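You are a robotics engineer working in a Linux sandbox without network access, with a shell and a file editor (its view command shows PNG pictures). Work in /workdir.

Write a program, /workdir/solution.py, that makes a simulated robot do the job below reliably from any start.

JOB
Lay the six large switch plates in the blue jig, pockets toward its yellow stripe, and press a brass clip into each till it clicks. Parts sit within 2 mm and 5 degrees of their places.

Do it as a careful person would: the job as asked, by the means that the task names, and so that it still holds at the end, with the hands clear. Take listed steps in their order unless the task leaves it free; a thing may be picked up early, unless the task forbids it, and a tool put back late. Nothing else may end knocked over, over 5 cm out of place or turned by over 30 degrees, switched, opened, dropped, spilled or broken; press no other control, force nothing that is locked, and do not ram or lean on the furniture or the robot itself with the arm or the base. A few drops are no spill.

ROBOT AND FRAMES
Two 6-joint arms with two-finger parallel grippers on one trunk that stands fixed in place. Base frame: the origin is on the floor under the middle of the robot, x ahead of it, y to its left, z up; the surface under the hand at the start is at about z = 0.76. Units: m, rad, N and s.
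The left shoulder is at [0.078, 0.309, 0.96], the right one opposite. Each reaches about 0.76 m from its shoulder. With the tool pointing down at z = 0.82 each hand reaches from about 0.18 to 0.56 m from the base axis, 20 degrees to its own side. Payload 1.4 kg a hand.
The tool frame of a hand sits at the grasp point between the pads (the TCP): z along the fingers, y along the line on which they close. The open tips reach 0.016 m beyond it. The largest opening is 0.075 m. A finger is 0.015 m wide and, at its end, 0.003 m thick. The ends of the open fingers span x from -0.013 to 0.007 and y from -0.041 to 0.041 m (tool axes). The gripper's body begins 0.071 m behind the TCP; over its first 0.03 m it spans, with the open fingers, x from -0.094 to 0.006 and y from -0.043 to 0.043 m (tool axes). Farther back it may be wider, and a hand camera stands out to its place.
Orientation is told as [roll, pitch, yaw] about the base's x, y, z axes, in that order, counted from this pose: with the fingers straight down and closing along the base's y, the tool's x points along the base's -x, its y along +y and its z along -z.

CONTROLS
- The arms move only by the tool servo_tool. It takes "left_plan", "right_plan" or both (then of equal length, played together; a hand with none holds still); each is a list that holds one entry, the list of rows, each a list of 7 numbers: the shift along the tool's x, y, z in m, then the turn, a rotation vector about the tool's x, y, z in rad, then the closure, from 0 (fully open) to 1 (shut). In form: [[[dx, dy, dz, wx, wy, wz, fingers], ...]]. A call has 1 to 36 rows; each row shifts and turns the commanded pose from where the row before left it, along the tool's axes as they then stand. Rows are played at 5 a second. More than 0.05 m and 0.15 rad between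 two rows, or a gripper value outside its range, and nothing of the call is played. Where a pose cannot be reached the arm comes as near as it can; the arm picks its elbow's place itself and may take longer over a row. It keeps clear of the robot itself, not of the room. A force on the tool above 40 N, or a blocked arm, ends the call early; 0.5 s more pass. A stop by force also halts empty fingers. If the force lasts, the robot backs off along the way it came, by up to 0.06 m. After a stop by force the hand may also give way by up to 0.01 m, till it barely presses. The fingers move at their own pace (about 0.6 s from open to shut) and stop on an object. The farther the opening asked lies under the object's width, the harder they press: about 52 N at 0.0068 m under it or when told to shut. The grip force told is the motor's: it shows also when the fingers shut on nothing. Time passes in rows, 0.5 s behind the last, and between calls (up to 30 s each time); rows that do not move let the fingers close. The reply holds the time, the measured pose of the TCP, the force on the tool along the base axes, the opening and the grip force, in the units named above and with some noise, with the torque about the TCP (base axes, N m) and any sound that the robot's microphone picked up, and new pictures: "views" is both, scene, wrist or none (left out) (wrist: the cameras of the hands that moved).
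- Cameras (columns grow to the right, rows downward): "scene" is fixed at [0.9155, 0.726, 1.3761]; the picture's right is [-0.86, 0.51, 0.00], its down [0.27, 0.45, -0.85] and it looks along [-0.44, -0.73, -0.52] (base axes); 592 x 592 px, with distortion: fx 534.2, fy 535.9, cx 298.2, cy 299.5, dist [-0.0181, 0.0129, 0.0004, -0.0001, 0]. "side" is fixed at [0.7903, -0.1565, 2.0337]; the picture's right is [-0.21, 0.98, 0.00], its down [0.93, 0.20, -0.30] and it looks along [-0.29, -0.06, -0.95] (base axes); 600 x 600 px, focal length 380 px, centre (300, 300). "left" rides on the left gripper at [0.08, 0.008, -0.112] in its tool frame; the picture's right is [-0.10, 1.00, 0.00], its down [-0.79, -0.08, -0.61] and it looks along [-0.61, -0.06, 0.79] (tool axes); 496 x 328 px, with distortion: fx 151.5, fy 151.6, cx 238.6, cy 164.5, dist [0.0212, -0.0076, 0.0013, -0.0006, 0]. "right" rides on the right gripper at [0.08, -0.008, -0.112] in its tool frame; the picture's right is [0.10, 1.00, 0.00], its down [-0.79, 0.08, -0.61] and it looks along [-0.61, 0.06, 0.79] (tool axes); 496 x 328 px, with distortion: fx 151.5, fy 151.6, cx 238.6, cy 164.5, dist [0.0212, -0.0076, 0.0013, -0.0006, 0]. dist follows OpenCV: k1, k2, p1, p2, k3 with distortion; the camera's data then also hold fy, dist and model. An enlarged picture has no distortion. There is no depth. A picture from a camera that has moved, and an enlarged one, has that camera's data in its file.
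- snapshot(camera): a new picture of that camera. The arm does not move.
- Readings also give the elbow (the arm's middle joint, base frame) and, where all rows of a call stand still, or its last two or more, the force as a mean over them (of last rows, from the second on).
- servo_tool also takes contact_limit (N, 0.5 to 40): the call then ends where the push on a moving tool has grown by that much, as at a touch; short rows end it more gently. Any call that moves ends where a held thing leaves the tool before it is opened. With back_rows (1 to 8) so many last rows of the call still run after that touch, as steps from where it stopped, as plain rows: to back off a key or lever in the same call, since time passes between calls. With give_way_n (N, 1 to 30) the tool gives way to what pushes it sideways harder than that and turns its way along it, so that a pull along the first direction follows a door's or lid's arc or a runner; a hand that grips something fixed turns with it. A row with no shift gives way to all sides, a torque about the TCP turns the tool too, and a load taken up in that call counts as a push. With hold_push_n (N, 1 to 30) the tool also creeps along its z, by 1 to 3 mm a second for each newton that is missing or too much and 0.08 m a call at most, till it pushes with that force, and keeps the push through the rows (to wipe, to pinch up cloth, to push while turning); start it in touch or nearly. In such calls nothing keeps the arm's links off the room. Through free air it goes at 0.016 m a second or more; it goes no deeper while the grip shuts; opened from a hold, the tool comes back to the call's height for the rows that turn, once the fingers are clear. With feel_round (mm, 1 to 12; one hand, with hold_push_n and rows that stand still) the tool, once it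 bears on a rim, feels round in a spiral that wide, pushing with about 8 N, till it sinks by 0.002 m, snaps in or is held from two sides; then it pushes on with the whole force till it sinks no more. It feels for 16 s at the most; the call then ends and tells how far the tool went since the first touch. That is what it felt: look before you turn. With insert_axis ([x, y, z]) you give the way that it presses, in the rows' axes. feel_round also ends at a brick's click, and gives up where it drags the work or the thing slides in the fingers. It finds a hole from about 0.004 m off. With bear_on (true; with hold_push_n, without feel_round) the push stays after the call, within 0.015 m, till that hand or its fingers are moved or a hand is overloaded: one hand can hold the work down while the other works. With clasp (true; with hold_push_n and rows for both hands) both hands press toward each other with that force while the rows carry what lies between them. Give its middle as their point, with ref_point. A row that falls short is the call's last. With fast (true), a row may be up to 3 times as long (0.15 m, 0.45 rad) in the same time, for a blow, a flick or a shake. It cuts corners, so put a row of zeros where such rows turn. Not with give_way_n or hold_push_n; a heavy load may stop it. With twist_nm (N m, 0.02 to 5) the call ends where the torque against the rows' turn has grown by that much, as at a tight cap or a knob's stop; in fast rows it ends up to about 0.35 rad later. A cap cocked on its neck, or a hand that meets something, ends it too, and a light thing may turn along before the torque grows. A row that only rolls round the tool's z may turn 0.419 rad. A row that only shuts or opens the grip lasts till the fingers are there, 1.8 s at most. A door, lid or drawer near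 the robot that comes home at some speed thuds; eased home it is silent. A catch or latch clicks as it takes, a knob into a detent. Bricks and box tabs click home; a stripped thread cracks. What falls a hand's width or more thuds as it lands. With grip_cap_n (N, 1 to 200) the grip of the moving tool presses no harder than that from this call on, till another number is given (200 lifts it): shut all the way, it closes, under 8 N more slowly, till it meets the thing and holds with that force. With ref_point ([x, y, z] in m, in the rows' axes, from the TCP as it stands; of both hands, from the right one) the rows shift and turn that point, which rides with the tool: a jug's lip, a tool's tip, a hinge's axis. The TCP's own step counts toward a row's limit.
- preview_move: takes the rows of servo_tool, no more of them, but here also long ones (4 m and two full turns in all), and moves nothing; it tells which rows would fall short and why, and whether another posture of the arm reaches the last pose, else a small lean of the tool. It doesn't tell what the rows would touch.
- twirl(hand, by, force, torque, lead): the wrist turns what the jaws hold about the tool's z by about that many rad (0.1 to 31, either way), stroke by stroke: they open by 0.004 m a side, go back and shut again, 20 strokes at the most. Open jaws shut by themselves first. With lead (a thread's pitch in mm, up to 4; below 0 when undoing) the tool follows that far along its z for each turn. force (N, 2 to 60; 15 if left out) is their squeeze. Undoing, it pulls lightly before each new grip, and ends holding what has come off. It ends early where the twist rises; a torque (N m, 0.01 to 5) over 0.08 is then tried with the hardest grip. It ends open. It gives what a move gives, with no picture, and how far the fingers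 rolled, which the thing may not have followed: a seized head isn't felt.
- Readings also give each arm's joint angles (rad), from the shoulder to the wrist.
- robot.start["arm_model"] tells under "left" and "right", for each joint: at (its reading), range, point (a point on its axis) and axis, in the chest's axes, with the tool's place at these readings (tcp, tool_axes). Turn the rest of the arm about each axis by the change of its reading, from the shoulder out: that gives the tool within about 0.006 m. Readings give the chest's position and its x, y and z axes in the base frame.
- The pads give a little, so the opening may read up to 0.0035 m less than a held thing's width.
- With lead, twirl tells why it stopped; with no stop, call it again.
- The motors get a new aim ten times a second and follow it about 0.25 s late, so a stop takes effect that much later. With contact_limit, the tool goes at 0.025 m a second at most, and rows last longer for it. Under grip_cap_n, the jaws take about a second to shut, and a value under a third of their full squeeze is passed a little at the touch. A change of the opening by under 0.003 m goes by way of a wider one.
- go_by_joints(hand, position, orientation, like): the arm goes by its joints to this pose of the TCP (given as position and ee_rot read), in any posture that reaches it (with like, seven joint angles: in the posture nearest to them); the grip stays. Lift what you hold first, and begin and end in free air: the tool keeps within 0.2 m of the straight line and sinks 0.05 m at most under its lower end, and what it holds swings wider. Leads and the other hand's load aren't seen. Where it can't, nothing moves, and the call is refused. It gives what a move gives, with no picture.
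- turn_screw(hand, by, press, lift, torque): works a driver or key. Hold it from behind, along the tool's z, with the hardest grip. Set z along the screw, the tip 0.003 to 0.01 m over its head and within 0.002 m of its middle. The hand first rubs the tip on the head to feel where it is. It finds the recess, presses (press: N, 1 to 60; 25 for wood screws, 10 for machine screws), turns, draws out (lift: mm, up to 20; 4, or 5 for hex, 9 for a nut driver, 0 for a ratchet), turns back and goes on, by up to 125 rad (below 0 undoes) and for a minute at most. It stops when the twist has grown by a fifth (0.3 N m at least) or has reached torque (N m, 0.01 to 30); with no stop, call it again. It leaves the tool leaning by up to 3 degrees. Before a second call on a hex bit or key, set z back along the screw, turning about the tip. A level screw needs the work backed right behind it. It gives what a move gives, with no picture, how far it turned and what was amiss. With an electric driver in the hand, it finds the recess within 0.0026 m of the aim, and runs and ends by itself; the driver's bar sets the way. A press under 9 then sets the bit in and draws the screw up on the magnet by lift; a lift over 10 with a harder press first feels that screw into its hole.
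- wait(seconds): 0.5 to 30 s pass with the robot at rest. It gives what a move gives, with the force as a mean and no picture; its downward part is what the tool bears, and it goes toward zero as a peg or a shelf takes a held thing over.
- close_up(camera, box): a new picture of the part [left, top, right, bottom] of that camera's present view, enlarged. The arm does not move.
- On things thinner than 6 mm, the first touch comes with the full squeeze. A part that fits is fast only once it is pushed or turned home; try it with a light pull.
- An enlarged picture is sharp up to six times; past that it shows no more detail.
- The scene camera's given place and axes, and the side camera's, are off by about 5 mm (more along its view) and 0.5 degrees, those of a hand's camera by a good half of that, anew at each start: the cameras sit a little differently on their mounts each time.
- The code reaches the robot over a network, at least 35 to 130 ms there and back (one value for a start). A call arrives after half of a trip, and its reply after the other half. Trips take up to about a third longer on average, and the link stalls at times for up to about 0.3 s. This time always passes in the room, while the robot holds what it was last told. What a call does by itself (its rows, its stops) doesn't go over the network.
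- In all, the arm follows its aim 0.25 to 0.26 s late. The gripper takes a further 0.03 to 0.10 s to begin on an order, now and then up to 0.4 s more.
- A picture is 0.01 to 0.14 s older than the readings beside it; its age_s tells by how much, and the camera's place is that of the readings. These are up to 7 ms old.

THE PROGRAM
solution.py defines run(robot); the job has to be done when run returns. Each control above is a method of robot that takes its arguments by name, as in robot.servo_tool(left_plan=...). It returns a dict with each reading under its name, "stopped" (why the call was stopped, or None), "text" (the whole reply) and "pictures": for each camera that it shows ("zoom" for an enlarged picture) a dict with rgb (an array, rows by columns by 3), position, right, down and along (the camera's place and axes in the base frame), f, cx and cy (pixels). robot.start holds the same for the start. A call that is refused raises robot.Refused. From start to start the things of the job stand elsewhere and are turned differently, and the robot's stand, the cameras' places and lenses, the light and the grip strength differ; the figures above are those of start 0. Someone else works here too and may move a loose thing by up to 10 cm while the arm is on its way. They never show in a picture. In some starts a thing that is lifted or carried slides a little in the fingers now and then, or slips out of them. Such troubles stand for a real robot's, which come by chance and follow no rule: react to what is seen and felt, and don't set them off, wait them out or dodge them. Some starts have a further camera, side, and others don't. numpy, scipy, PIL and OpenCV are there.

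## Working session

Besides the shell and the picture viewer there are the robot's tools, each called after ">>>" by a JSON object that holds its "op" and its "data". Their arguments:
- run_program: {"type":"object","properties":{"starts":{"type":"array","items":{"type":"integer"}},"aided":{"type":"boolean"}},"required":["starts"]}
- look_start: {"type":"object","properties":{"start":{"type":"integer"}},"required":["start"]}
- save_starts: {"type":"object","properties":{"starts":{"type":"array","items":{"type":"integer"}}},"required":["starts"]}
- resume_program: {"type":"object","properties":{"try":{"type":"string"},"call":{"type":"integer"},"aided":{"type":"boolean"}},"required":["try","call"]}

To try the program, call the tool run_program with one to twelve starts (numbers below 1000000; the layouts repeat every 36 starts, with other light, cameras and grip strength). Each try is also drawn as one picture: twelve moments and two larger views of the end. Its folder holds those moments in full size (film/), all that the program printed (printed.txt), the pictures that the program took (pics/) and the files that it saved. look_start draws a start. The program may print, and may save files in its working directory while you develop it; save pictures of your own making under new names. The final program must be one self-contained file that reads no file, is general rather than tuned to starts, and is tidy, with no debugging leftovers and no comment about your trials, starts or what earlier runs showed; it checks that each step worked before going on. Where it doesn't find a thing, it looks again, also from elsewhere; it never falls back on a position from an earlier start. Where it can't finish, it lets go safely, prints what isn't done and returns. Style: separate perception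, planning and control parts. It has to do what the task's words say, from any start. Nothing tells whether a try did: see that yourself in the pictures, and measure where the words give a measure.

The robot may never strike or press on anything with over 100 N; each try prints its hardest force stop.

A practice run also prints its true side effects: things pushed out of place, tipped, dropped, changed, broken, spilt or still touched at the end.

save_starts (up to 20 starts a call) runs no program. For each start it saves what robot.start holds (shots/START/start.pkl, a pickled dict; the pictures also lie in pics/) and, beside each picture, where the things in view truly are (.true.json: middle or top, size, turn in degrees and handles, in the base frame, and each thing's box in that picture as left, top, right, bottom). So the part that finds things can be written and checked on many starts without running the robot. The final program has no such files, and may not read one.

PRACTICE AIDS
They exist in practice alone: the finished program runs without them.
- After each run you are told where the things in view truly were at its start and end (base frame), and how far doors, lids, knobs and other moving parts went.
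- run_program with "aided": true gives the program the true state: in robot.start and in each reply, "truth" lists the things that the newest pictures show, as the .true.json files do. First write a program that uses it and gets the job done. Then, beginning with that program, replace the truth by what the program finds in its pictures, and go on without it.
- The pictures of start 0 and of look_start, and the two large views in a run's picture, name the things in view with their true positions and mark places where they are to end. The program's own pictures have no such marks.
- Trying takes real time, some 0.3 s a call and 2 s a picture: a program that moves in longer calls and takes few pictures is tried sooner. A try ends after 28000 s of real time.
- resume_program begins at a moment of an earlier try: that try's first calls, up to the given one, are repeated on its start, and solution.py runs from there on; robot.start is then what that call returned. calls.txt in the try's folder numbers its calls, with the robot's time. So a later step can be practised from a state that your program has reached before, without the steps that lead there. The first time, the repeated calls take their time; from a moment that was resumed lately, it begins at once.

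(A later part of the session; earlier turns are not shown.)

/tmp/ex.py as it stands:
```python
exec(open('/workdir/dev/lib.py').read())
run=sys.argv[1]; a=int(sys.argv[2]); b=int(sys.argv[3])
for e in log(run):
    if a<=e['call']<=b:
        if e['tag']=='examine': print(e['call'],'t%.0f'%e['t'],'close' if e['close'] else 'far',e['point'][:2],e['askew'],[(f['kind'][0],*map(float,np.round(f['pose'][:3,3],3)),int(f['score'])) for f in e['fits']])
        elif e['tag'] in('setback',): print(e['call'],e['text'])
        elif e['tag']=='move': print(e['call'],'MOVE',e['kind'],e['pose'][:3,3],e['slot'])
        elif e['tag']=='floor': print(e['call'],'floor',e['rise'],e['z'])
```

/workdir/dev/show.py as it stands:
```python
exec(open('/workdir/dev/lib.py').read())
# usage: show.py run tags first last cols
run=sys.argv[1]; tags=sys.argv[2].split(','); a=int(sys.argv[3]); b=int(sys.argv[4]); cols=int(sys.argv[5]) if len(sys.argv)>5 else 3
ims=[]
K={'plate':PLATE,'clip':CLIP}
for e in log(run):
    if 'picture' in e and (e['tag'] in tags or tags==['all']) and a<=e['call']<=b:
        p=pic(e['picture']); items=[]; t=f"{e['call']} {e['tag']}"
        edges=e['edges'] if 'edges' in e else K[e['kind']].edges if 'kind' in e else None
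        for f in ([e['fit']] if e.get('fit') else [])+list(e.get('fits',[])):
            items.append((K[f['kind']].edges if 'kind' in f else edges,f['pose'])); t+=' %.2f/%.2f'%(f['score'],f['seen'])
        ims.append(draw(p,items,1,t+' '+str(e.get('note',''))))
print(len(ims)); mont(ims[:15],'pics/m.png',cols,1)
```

```bash
cd /workdir && python3 dev/trace.py 021_start20 | cut -c1-330 | sed -n 7,22p
```

```text
174 t400 plate r q1 t0 a0 g8.0 [0.456 -0.415 0.759]>2 hov 0.96[-3.8 -1.7 1.6] a fl-1.7 a grip[-4.5 1.0 -0.5] o-0.8 h1.00 j0.92[0.4 -2.2 -1.1] a h0.79 j0.85[0.7 -2.6 -0.3] IN[-0.2 0.4 0.4] CHK2 insp0.80[-0.0 0.8 0.0][18 2 -6] ol0.8/8 
194 t449 plate r q3 t0 a0 g8.0 [0.568 -0.357 0.756]>0 hov 0.96[-1.8 1.7 1.1] a fl-0.5 a a grip[-0.8 0.0 -0.4] o-1.1 DROP [0.400 -0.166 0.788] 
  205 SETBACK dropped on purpose 
298 t924 plate r q0 t15 a0 g8.0 [0.554 -0.445 0.758]>4 hov 0.93[-1.1 0.5 0.3] a fl-1.5 a a a grip[-2.6 -0.1 -0.1] o-0.8 DROP [0.404 -0.012 0.789] 
  310 SETBACK dropped on purpose 
321 t1023 plate l q1 t0 a0 g8.0 [0.401 0.003 0.773]>[0.30 0.01] hov 1.00[3.9 -2.4 -0.4] a grip[0.3 -0.6 1.2] o-0.7 
  343 SETBACK a plate is no longer where it was 
347 t1119 plate r q1 t0 a0 g8.0 [0.397 -0.145 0.774]>[0.30 -0.13] hov 0.63[0.9 0.7 -2.2] a grip[0.3 0.4 0.6] o-0.6 
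365 t1173 plate l q0 t0 a0 g8.0 [0.296 0.009 0.762]>5 hov 1.00[-1.7 3.2 0.6] a fl-2.5 a grip[-1.0 1.9 -0.9] o-1.0 h0.74 a a h0.82 IN[-0.1 0.3 -0.2] CHK5 insp0.91[-0.6 -0.4 0.5][-19 6 -2] ol0.7/8 
  392 SETBACK a plate is no longer where it was 
400 t1259 plate r q0 t0 a0 g8.0 [0.297 -0.135 0.763]>4 hov 0.69[-0.5 -2.9 0.9] a fl-2.0 a grip[-0.2 -1.2 -0.4] o-1.0 h0.49 a h0.52 j0.95[-1.1 -0.6 -1.5] IN[-0.2 0.1 0.9] CHK4 insp0.54[-0.2 0.7 0.5][17 -0 -3] ol0.8/8 CHK4 insp0.47[0.5 -0.1 -0.5][-48 -12 3] ol0.6/8 CHK4 insp0.63[0.1 0.5 0.1][-12 -7 -4] ol0.7/8 
429 t1336 plate r q2 t27 a0 g8.0 [0.593 -0.522 0.756]>[0.48 -0.31] hov 0.91[-1.3 -0.6 -1.5] a fl0.2 a grip[1.1 0.3 0.2] o-0.6 
448 t1382 plate r q1 t0 a0 g8.0 [0.480 -0.313 0.759]>0 hov 1.00[-2.5 -2.3 1.6] a a a fl-1.9 a a grip[-3.0 -0.2 -1.0] o-1.2 h0.99[-0.1 -1.9 0.1][22 -3 5] j0.85[1.8 -2.2 -0.0] a h0.74 j0.74[1.0 -1.8 -0.1] IN[-0.1 0.0 -0.1] CHK0 insp0.82[-0.1 -0.2 0.2][18 1 -13] ol0.4/7 
473 t1452 clip l q0 t0 a0 g8.0 [0.448 0.286 0.761]>5 hov 1.00[1.3 -2.7 -3.3] a fl0.2 a grip[-0.6 0.1 -0.0] o-1.1 h0.94 a h0.75 j0.75[-0.5 -0.3 -0.2] IN[0.9 0.4 0.7] CHK5 insp0.76[0.0 -0.4 -0.0][-15 -7 0] ol0.5/8 insp0.92[1.3 -0.3 0.0][6 -40 3] a PUSH [-2.3 -0.8 -3.7] p10:1N p16:2N <499 heard: snap> p22:2Nclick 
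503 t1512 clip l q2 t3 a0 g8.0 [0.313 0.280 0.761]>4 hov 1.00[-2.2 -1.2 -1.3] a fl-0.7 a grip[-1.0 0.2 -0.7] o-1.3 h0.89 a h0.89 IN[2.7 -4.3 4.0] CHK4 insp0.86[-0.1 -0.2 0.4][-22 -4 -1] ol0.8/8 insp0.33[0.6 -0.2 0.7][-9 -24 6] CHK4 insp0.83[0.2 1.4 0.5][6 16 7] a a PUSH [-0.4 -0.2 -3.0] p10:3N p16:5N p22:8N p28:10N p34:12N 
  536 SETBACK the clip has popped up and does not click in again CHK3 insp0.94[0.5 0.6 -0.4][72 -11 1] ol0.4/6 CHK4 insp1.00[0.5 -0.4 -0.1][-38 -13 5] ol0.6/6 CHK5 insp0.89[0.2 -0.2 0.2][-20 -8 1] ol0.6/6 insp0.76[0.4 -0.9 -0.1][-63 -22 6] 
```

```bash
cd /workdir && python3 dev/show.py 021_start20 examine,hover,held,inspect 343 425 4; python3 /tmp/ex.py 021_start20 205 400 | awk '{print}' | cut -c1-150 | grep -v "\[\]$" | head -40
```

```text
23
205 dropped on purpose
216 t524 far [ 0.57  -0.358] plate [('p', 0.555, -0.445, 0.759, 0)]
231 t607 far [0.397 0.048] plate [('c', 0.443, 0.092, 0.76, 0)]
237 t638 far [0.309 0.283] plate [('c', 0.314, 0.28, 0.761, 0)]
241 t658 far [0.365 0.109] plate [('c', 0.469, 0.206, 0.76, 0)]
243 t672 far [0.416 0.25 ] plate [('c', 0.468, 0.206, 0.76, 0), ('c', 0.448, 0.285, 0.76, 0)]
245 t685 far [0.406 0.399] plate [('c', 0.447, 0.286, 0.761, 0), ('c', 0.509, 0.324, 0.76, 0)]
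253 t717 far [0.53  0.284] plate [('c', 0.508, 0.324, 0.76, 0)]
255 t728 far [0.496 0.124] plate [('c', 0.594, 0.111, 0.76, 0), ('c', 0.468, 0.207, 0.759, 0), ('c', 0.441, 0.095, 0.76, 0)]
257 t740 far [0.627 0.137] plate [('c', 0.592, 0.113, 0.758, 0)]
284 t862 far [ 0.507 -0.445] plate [('p', 0.553, -0.447, 0.76, 0)]
294 t906 far [ 0.627 -0.463] plate [('p', 0.594, -0.521, 0.759, 0)]
296 t914 far [ 0.56  -0.612] plate [('p', 0.591, -0.522, 0.76, 0)]
298 t924 close [ 0.553 -0.447] None [('p', 0.554, -0.445, 0.758, 0)]
298 MOVE plate [ 0.554 -0.445  0.758] 4
303 floor -0.0015443827363529339 0.7580619573699957
310 dropped on purpose
315 t973 far [0.399 0.01 ] plate [('p', 0.401, 0.004, 0.775, 1), ('c', 0.443, 0.094, 0.76, 0)]
318 t996 far [ 0.421 -0.055] plate [('p', 0.401, 0.002, 0.775, 1), ('p', 0.395, -0.143, 0.774, 1), ('c', 0.442, 0.092, 0.76, 0)]
321 t1023 close [0.401 0.002] plate [('p', 0.401, 0.003, 0.773, 1)]
321 MOVE plate [0.401 0.003 0.773] None
336 t1062 far [0.291 0.022] plate [('p', 0.296, 0.009, 0.763, 0)]
343 a plate is no longer where it was
345 t1108 far [ 0.395 -0.143] plate [('p', 0.394, -0.146, 0.777, 1)]
347 t1119 close [ 0.394 -0.146] plate [('p', 0.397, -0.145, 0.774, 1)]
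347 MOVE plate [ 0.397 -0.145  0.774] None
362 t1152 far [ 0.287 -0.145] plate [('p', 0.296, -0.134, 0.763, 0)]
365 t1173 close [0.296 0.009] None [('p', 0.296, 0.009, 0.762, 0)]
365 MOVE plate [0.296 0.009 0.762] 5
370 floor -0.0025038729368065393 0.7627584577068706
392 a plate is no longer where it was
394 t1243 far [ 0.296 -0.134] plate [('p', 0.298, -0.134, 0.763, 0)]
400 t1259 far [ 0.298 -0.134] None [('p', 0.297, -0.135, 0.763, 0)]
400 MOVE plate [ 0.297 -0.135  0.763] 4
```

View /workdir/pics/m.png

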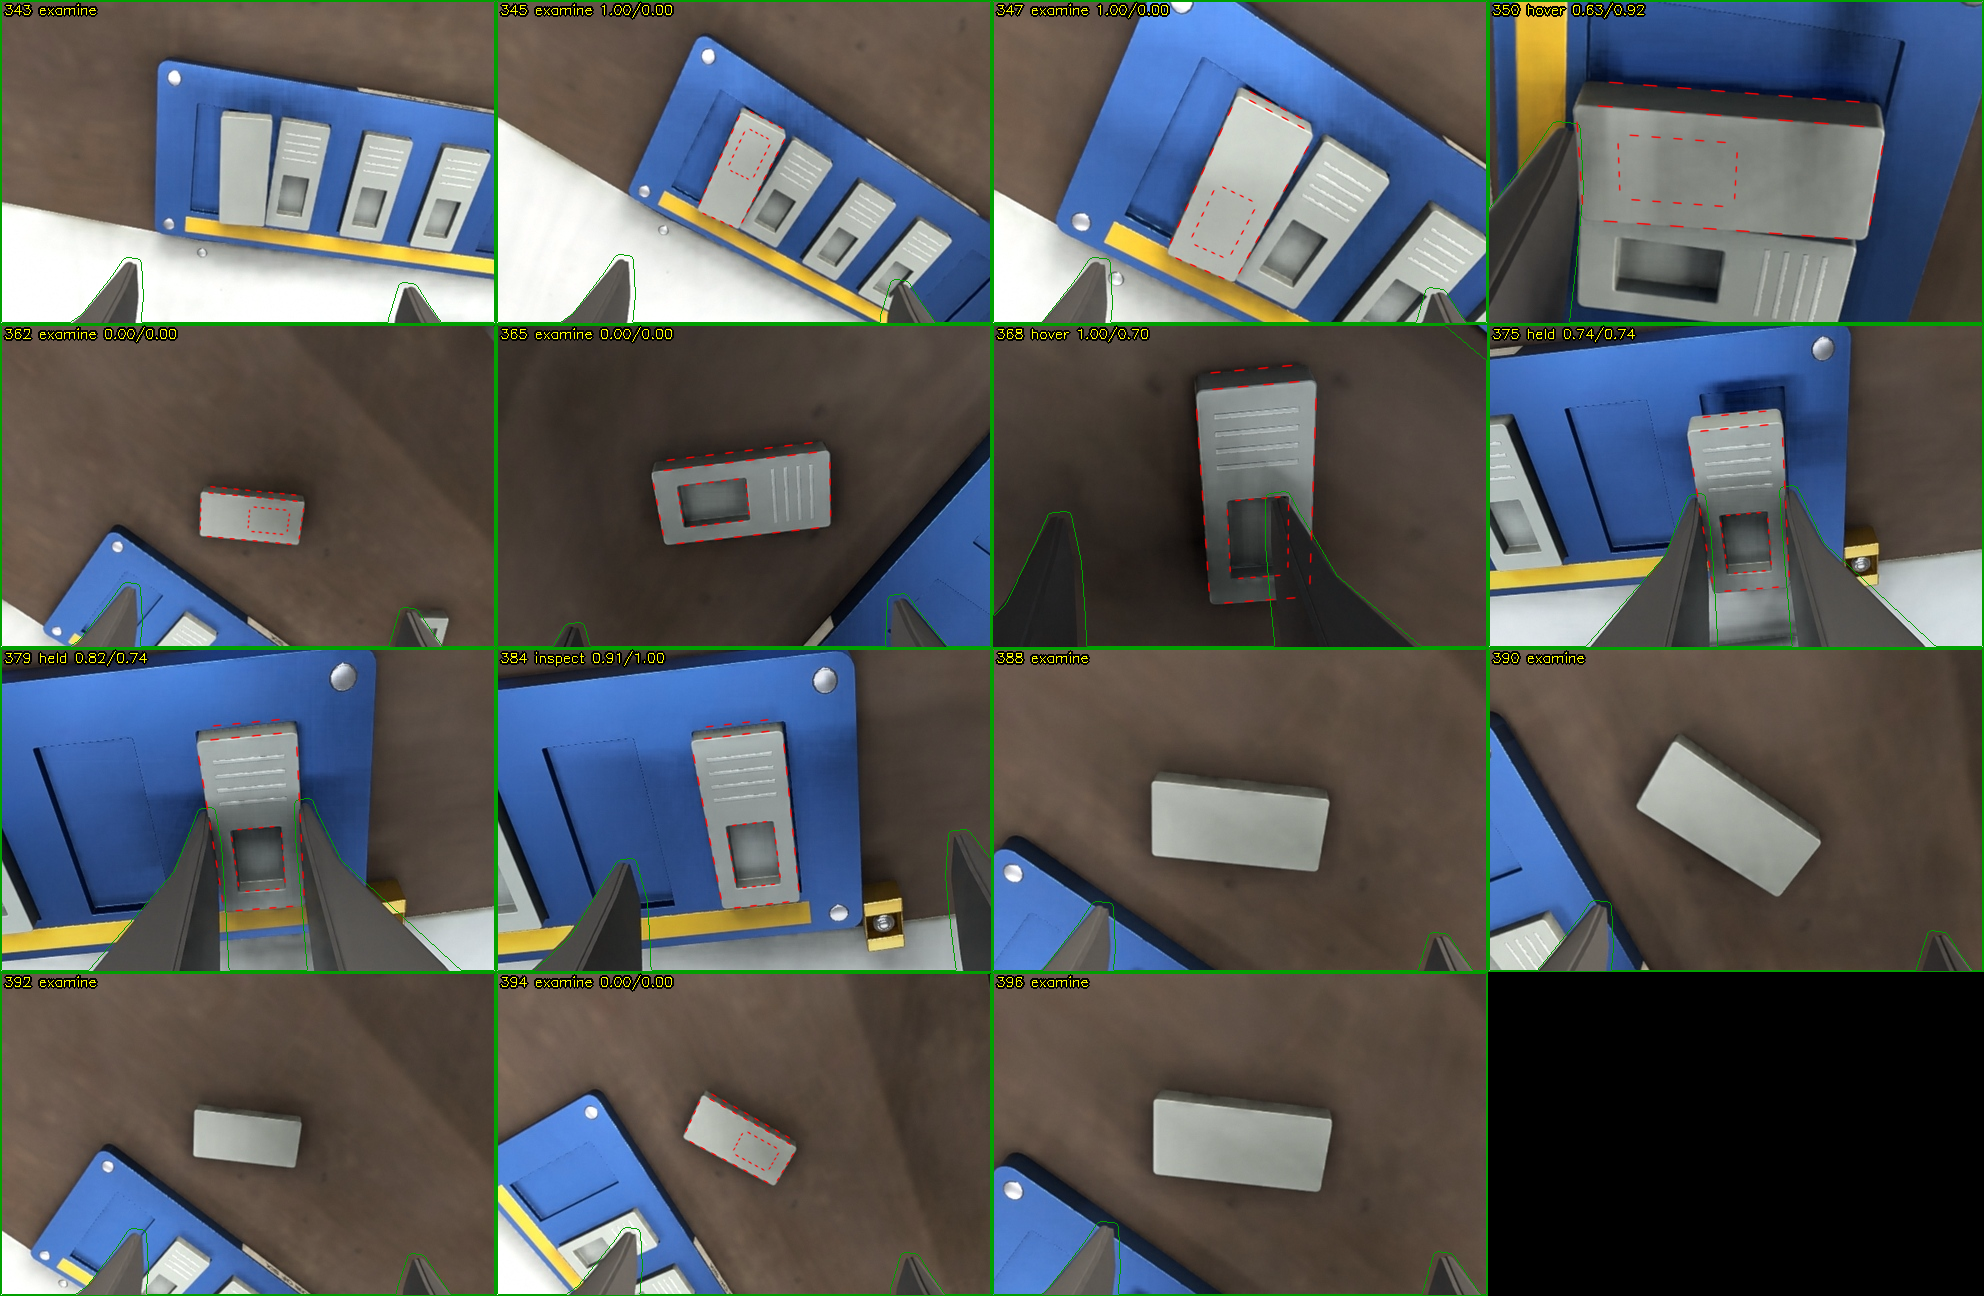

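```bash
cd /workdir; wc -l src/*.py; cat src/a_head.py
```

```text
   213 src/a_head.py
   693 src/b_see.py
   379 src/c_plan.py
   184 src/d_ctl.py
   619 src/e_job.py
    22 src/x1.py
    71 src/x2.py
    18 src/x3.py
    21 src/x4.py
    19 src/x5.py
    17 src/x6.py
    36 src/z_debug.py
  2292 total
"""Lay six switch plates in the blue jig and click a brass clip into each.

The file has five parts: geometry and the arm model, perception, planning,
control of one arm, and the job itself.  Poses are 4 x 4 matrices in the base
frame.  A part's frame has its origin in the middle of its foot and x along its
length (on a plate: toward the pocket).  The jig's frame has its origin in the
middle of its top face and x toward the stripe.
"""
import copy
import itertools
import re
from collections import defaultdict
from contextlib import suppress
from dataclasses import dataclass, field, replace
from functools import cached_property

import cv2
import numpy as np
from scipy import fft
from scipy.optimize import least_squares, linear_sum_assignment
from scipy.spatial.transform import Rotation

MM = 1e-3
DEG = np.pi / 180
TABLE_Z = 0.76


class Setback(Exception):
    """A step did not work; the job looks again and carries on."""


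# ======================================================================
# Geometry and the arm model
# ======================================================================

def rot_x(angle):
    c, s = np.cos(angle), np.sin(angle)
    return np.array([[1, 0, 0], [0, c, -s], [0, s, c]])


def rot_y(angle):
    c, s = np.cos(angle), np.sin(angle)
    return np.array([[c, 0, s], [0, 1, 0], [-s, 0, c]])


def rot_z(angle):
    c, s = np.cos(angle), np.sin(angle)
    return np.array([[c, -s, 0], [s, c, 0], [0, 0, 1]])


def make_pose(position=(0, 0, 0), rotation=np.eye(3)):
    pose = np.eye(4)
    pose[:3, :3], pose[:3, 3] = rotation, position
    return pose


def inverse(pose):
    return make_pose(-pose[:3, :3].T @ pose[:3, 3], pose[:3, :3].T)


def carry(pose, points):
    """Points given in the frame `pose`, expressed in its parent frame."""
    return np.asarray(points, float) @ pose[:3, :3].T + pose[:3, 3]


def nudged(pose, step):
    """The pose after a shift and a turn (six numbers) along its own axes."""
    step = np.asarray(step, float)
    return pose @ make_pose(step[:3], Rotation.from_rotvec(step[3:]).as_matrix())


def step_between(a, b):
    """The six numbers that nudge pose a into pose b."""
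    change = inverse(a) @ b
    return np.r_[change[:3, 3], Rotation.from_matrix(change[:3, :3]).as_rotvec()]


def raised(pose, height):
    return make_pose((0, 0, height)) @ pose


def yaw_of(pose):
    return np.arctan2(pose[1, 0], pose[0, 0])


def wrapped(angle, period=2 * np.pi):
    return (angle + period / 2) % period - period / 2


def lying_frame(pose, size):
    """The frame of the face that a box lies on, and the box's size along that frame's axes."""
    turns = [rot_x(quarter * np.pi / 2) for quarter in range(4)] + [rot_y(np.pi / 2), rot_y(-np.pi / 2)]
    turn = max(turns, key=lambda turn: pose[2, :3] @ turn[:, 2])
    turned = np.abs(turn.T) @ size
    return pose @ make_pose((0, 0, size[2] / 2), turn) @ make_pose((0, 0, -turned[2] / 2)), turned


def levelled(pose, like, period):
    """The pose set upright and turned by whole periods to face most nearly as `like` does."""
    return make_pose(pose[:3, 3], rot_z(yaw_of(like) + wrapped(yaw_of(pose) - yaw_of(like), period)))


def distance(a, b):
    """Horizontal distance between two poses."""
    return np.hypot(*(a[:2, 3] - b[:2, 3]))


def grid(*steps):
    """All combinations of some coordinates given in mm."""
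    return np.array(list(itertools.product(*steps))) * MM


def box_corners(half_x, half_y, bottom, top):
    return np.array(list(itertools.product((-half_x, half_x), (-half_y, half_y), (bottom, top))))


POINTING_DOWN = np.diag([-1.0, 1.0, -1.0])
TIP_Z = 16 * MM
TIP_FRONT, TIP_BACK = 7 * MM, -4.5 * MM
FULL_OPENING = 75 * MM

# Sections of a finger along the tool's z: (z, thickness, x of its back edge).
FINGER_SECTIONS = np.array([(16, 3, -4.5), (8, 4, -13), (-12, 7, -30), (-48, 24, -65), (-72, 26, -90)]) * MM


def hand_rotation(yaw, tilt=0.0, roll=0.0):
    """Tool axes for a hand that faces `yaw` and whose fingers lean forward by `tilt`."""
    return rot_z(yaw) @ rot_y(-tilt) @ rot_x(roll) @ POINTING_DOWN


class ArmModel:
    """Kinematics of one arm.

    The joints are base, shoulder, elbow, wrist pitch, wrist roll and spin; at
    zero the upper arm is upright and the tool points down.  `nominal` is the
    pose that the motors report, `actual` the one that calibration expects.
    """

    RADIAL, UPPER, FORE, WRIST = 0.02, 0.264, np.array([0.245, 0, 0.06]), 0.074
    TOOL = np.array([-0.044, 0, -0.1663])
    REACH = 0.76
    LOWER_LIMITS = np.array([-2.0, -1.0, -1.04, -2.6, -1.4, -1.98])
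    UPPER_LIMITS = np.array([2.0, 1.95, 1.2, -0.09, 1.4, 1.98])

    # Errors: joint offsets, camera mount, sag per unit of load, backlash, and the base's place.
    TYPICAL = np.r_[np.zeros(12), 0, 0.012, 0.005, 0.17, 0.16, 0,
                    -0.003, -0.001, -0.0003, -0.0007, -0.002, -0.0013, np.zeros(3)]
    SPREAD = np.r_[0.008, 0.02, 0.02, 0.05, 0.04, 0.04, [3 * MM] * 3, [0.005] * 3,
                   1e-4, 0.004, 0.006, 0.03, 0.05, 1e-4, [0.001] * 6, 10 * MM, 10 * MM, 5 * MM]

    def __init__(self, side, mount):
        self.side = side
        self.base = np.array([0.06, 0.3 * side, 0.96])
        self.stated_mount = mount
        self.errors = self.TYPICAL.copy()

    @property
    def mount(self):
        """The camera's pose in the tool frame."""
        return nudged(self.stated_mount, self.errors[6:12])

    def nominal(self, q):
        turn = rot_z(q[0])
        place = self.base + turn @ (self.RADIAL, 0, 0)
        for angle, link in zip(q[1:4], ((0, 0, self.UPPER), self.FORE, (0, 0, -self.WRIST))):
            turn = turn @ rot_y(angle)
            place = place + turn @ link
        turn = turn @ rot_x(q[4]) @ rot_z(q[5])
        return make_pose(place + turn @ self.TOOL, turn @ POINTING_DOWN)

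    def solve(self, pose):
        """Joints with this nominal pose; beyond reach, those of the stretched arm."""
        turn = pose[:3, :3] @ POINTING_DOWN
        wrist = pose[:3, 3] - turn @ self.TOOL - self.base
        base = np.arctan2(wrist[1], wrist[0])
        hand = rot_z(-base) @ turn
        pitch = np.arctan2(hand[0, 2], hand[2, 2])
        out = np.hypot(wrist[0], wrist[1]) - self.RADIAL + self.WRIST * np.sin(pitch)
        up = wrist[2] + self.WRIST * np.cos(pitch)
        a, b = self.UPPER, np.linalg.norm(self.FORE)
        bend = np.arccos(np.clip((out ** 2 + up ** 2 - a ** 2 - b ** 2) / (2 * a * b), -1, 1))
        shoulder = np.arctan2(out, up) - np.arctan2(b * np.sin(bend), a + b * np.cos(bend))
        elbow = bend - np.arctan2(self.FORE[0], self.FORE[2])
        return np.array([base, shoulder, elbow, pitch - shoulder - elbow,
                         -np.arcsin(hand[1, 2]), np.arctan2(hand[1, 0], hand[1, 1])])

    def loads(self, q):
        """Rough gravity torque on each joint, in kg m."""
        pitch = rot_y(q[1] + q[2] + q[3])
        hand = pitch @ rot_x(q[4]) @ rot_z(q[5]) @ (-0.005, 0, -0.05)
        wrist = hand[0] - self.WRIST * pitch[0, 2]
        fore = 2 * (rot_y(q[1] + q[2]) @ self.FORE)[0] + wrist
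        return np.array([0, 3 * self.UPPER * np.sin(q[1]) + fore, fore, wrist, -hand[1] * pitch[2, 2], 0])

    def deviation(self, q, play):
        return self.errors[:6] + self.errors[12:18] * self.loads(q) + self.errors[18:24] * play

    def actual(self, q, play=0.0):
        """`play` tells for each joint which way it moved last, from -1 to 1."""
        return make_pose(self.errors[24:]) @ self.nominal(q + self.deviation(q, play))

    def motors(self, pose, play=0.0):
        """Motor angles that put the tool at this actual pose."""
        true = self.solve(make_pose(-self.errors[24:]) @ pose)
        return true - self.deviation(true - self.deviation(true, play), play)

    def slack(self, pose):
        """How far (rad) the tightest joint is inside its limits; below 0 if out of reach."""
        q = self.motors(pose)
        return np.minimum(q - self.LOWER_LIMITS, self.UPPER_LIMITS - q).min()

    def bearing(self, point):
        return np.arctan2(point[1] - self.base[1], point[0] - self.base[0])
```

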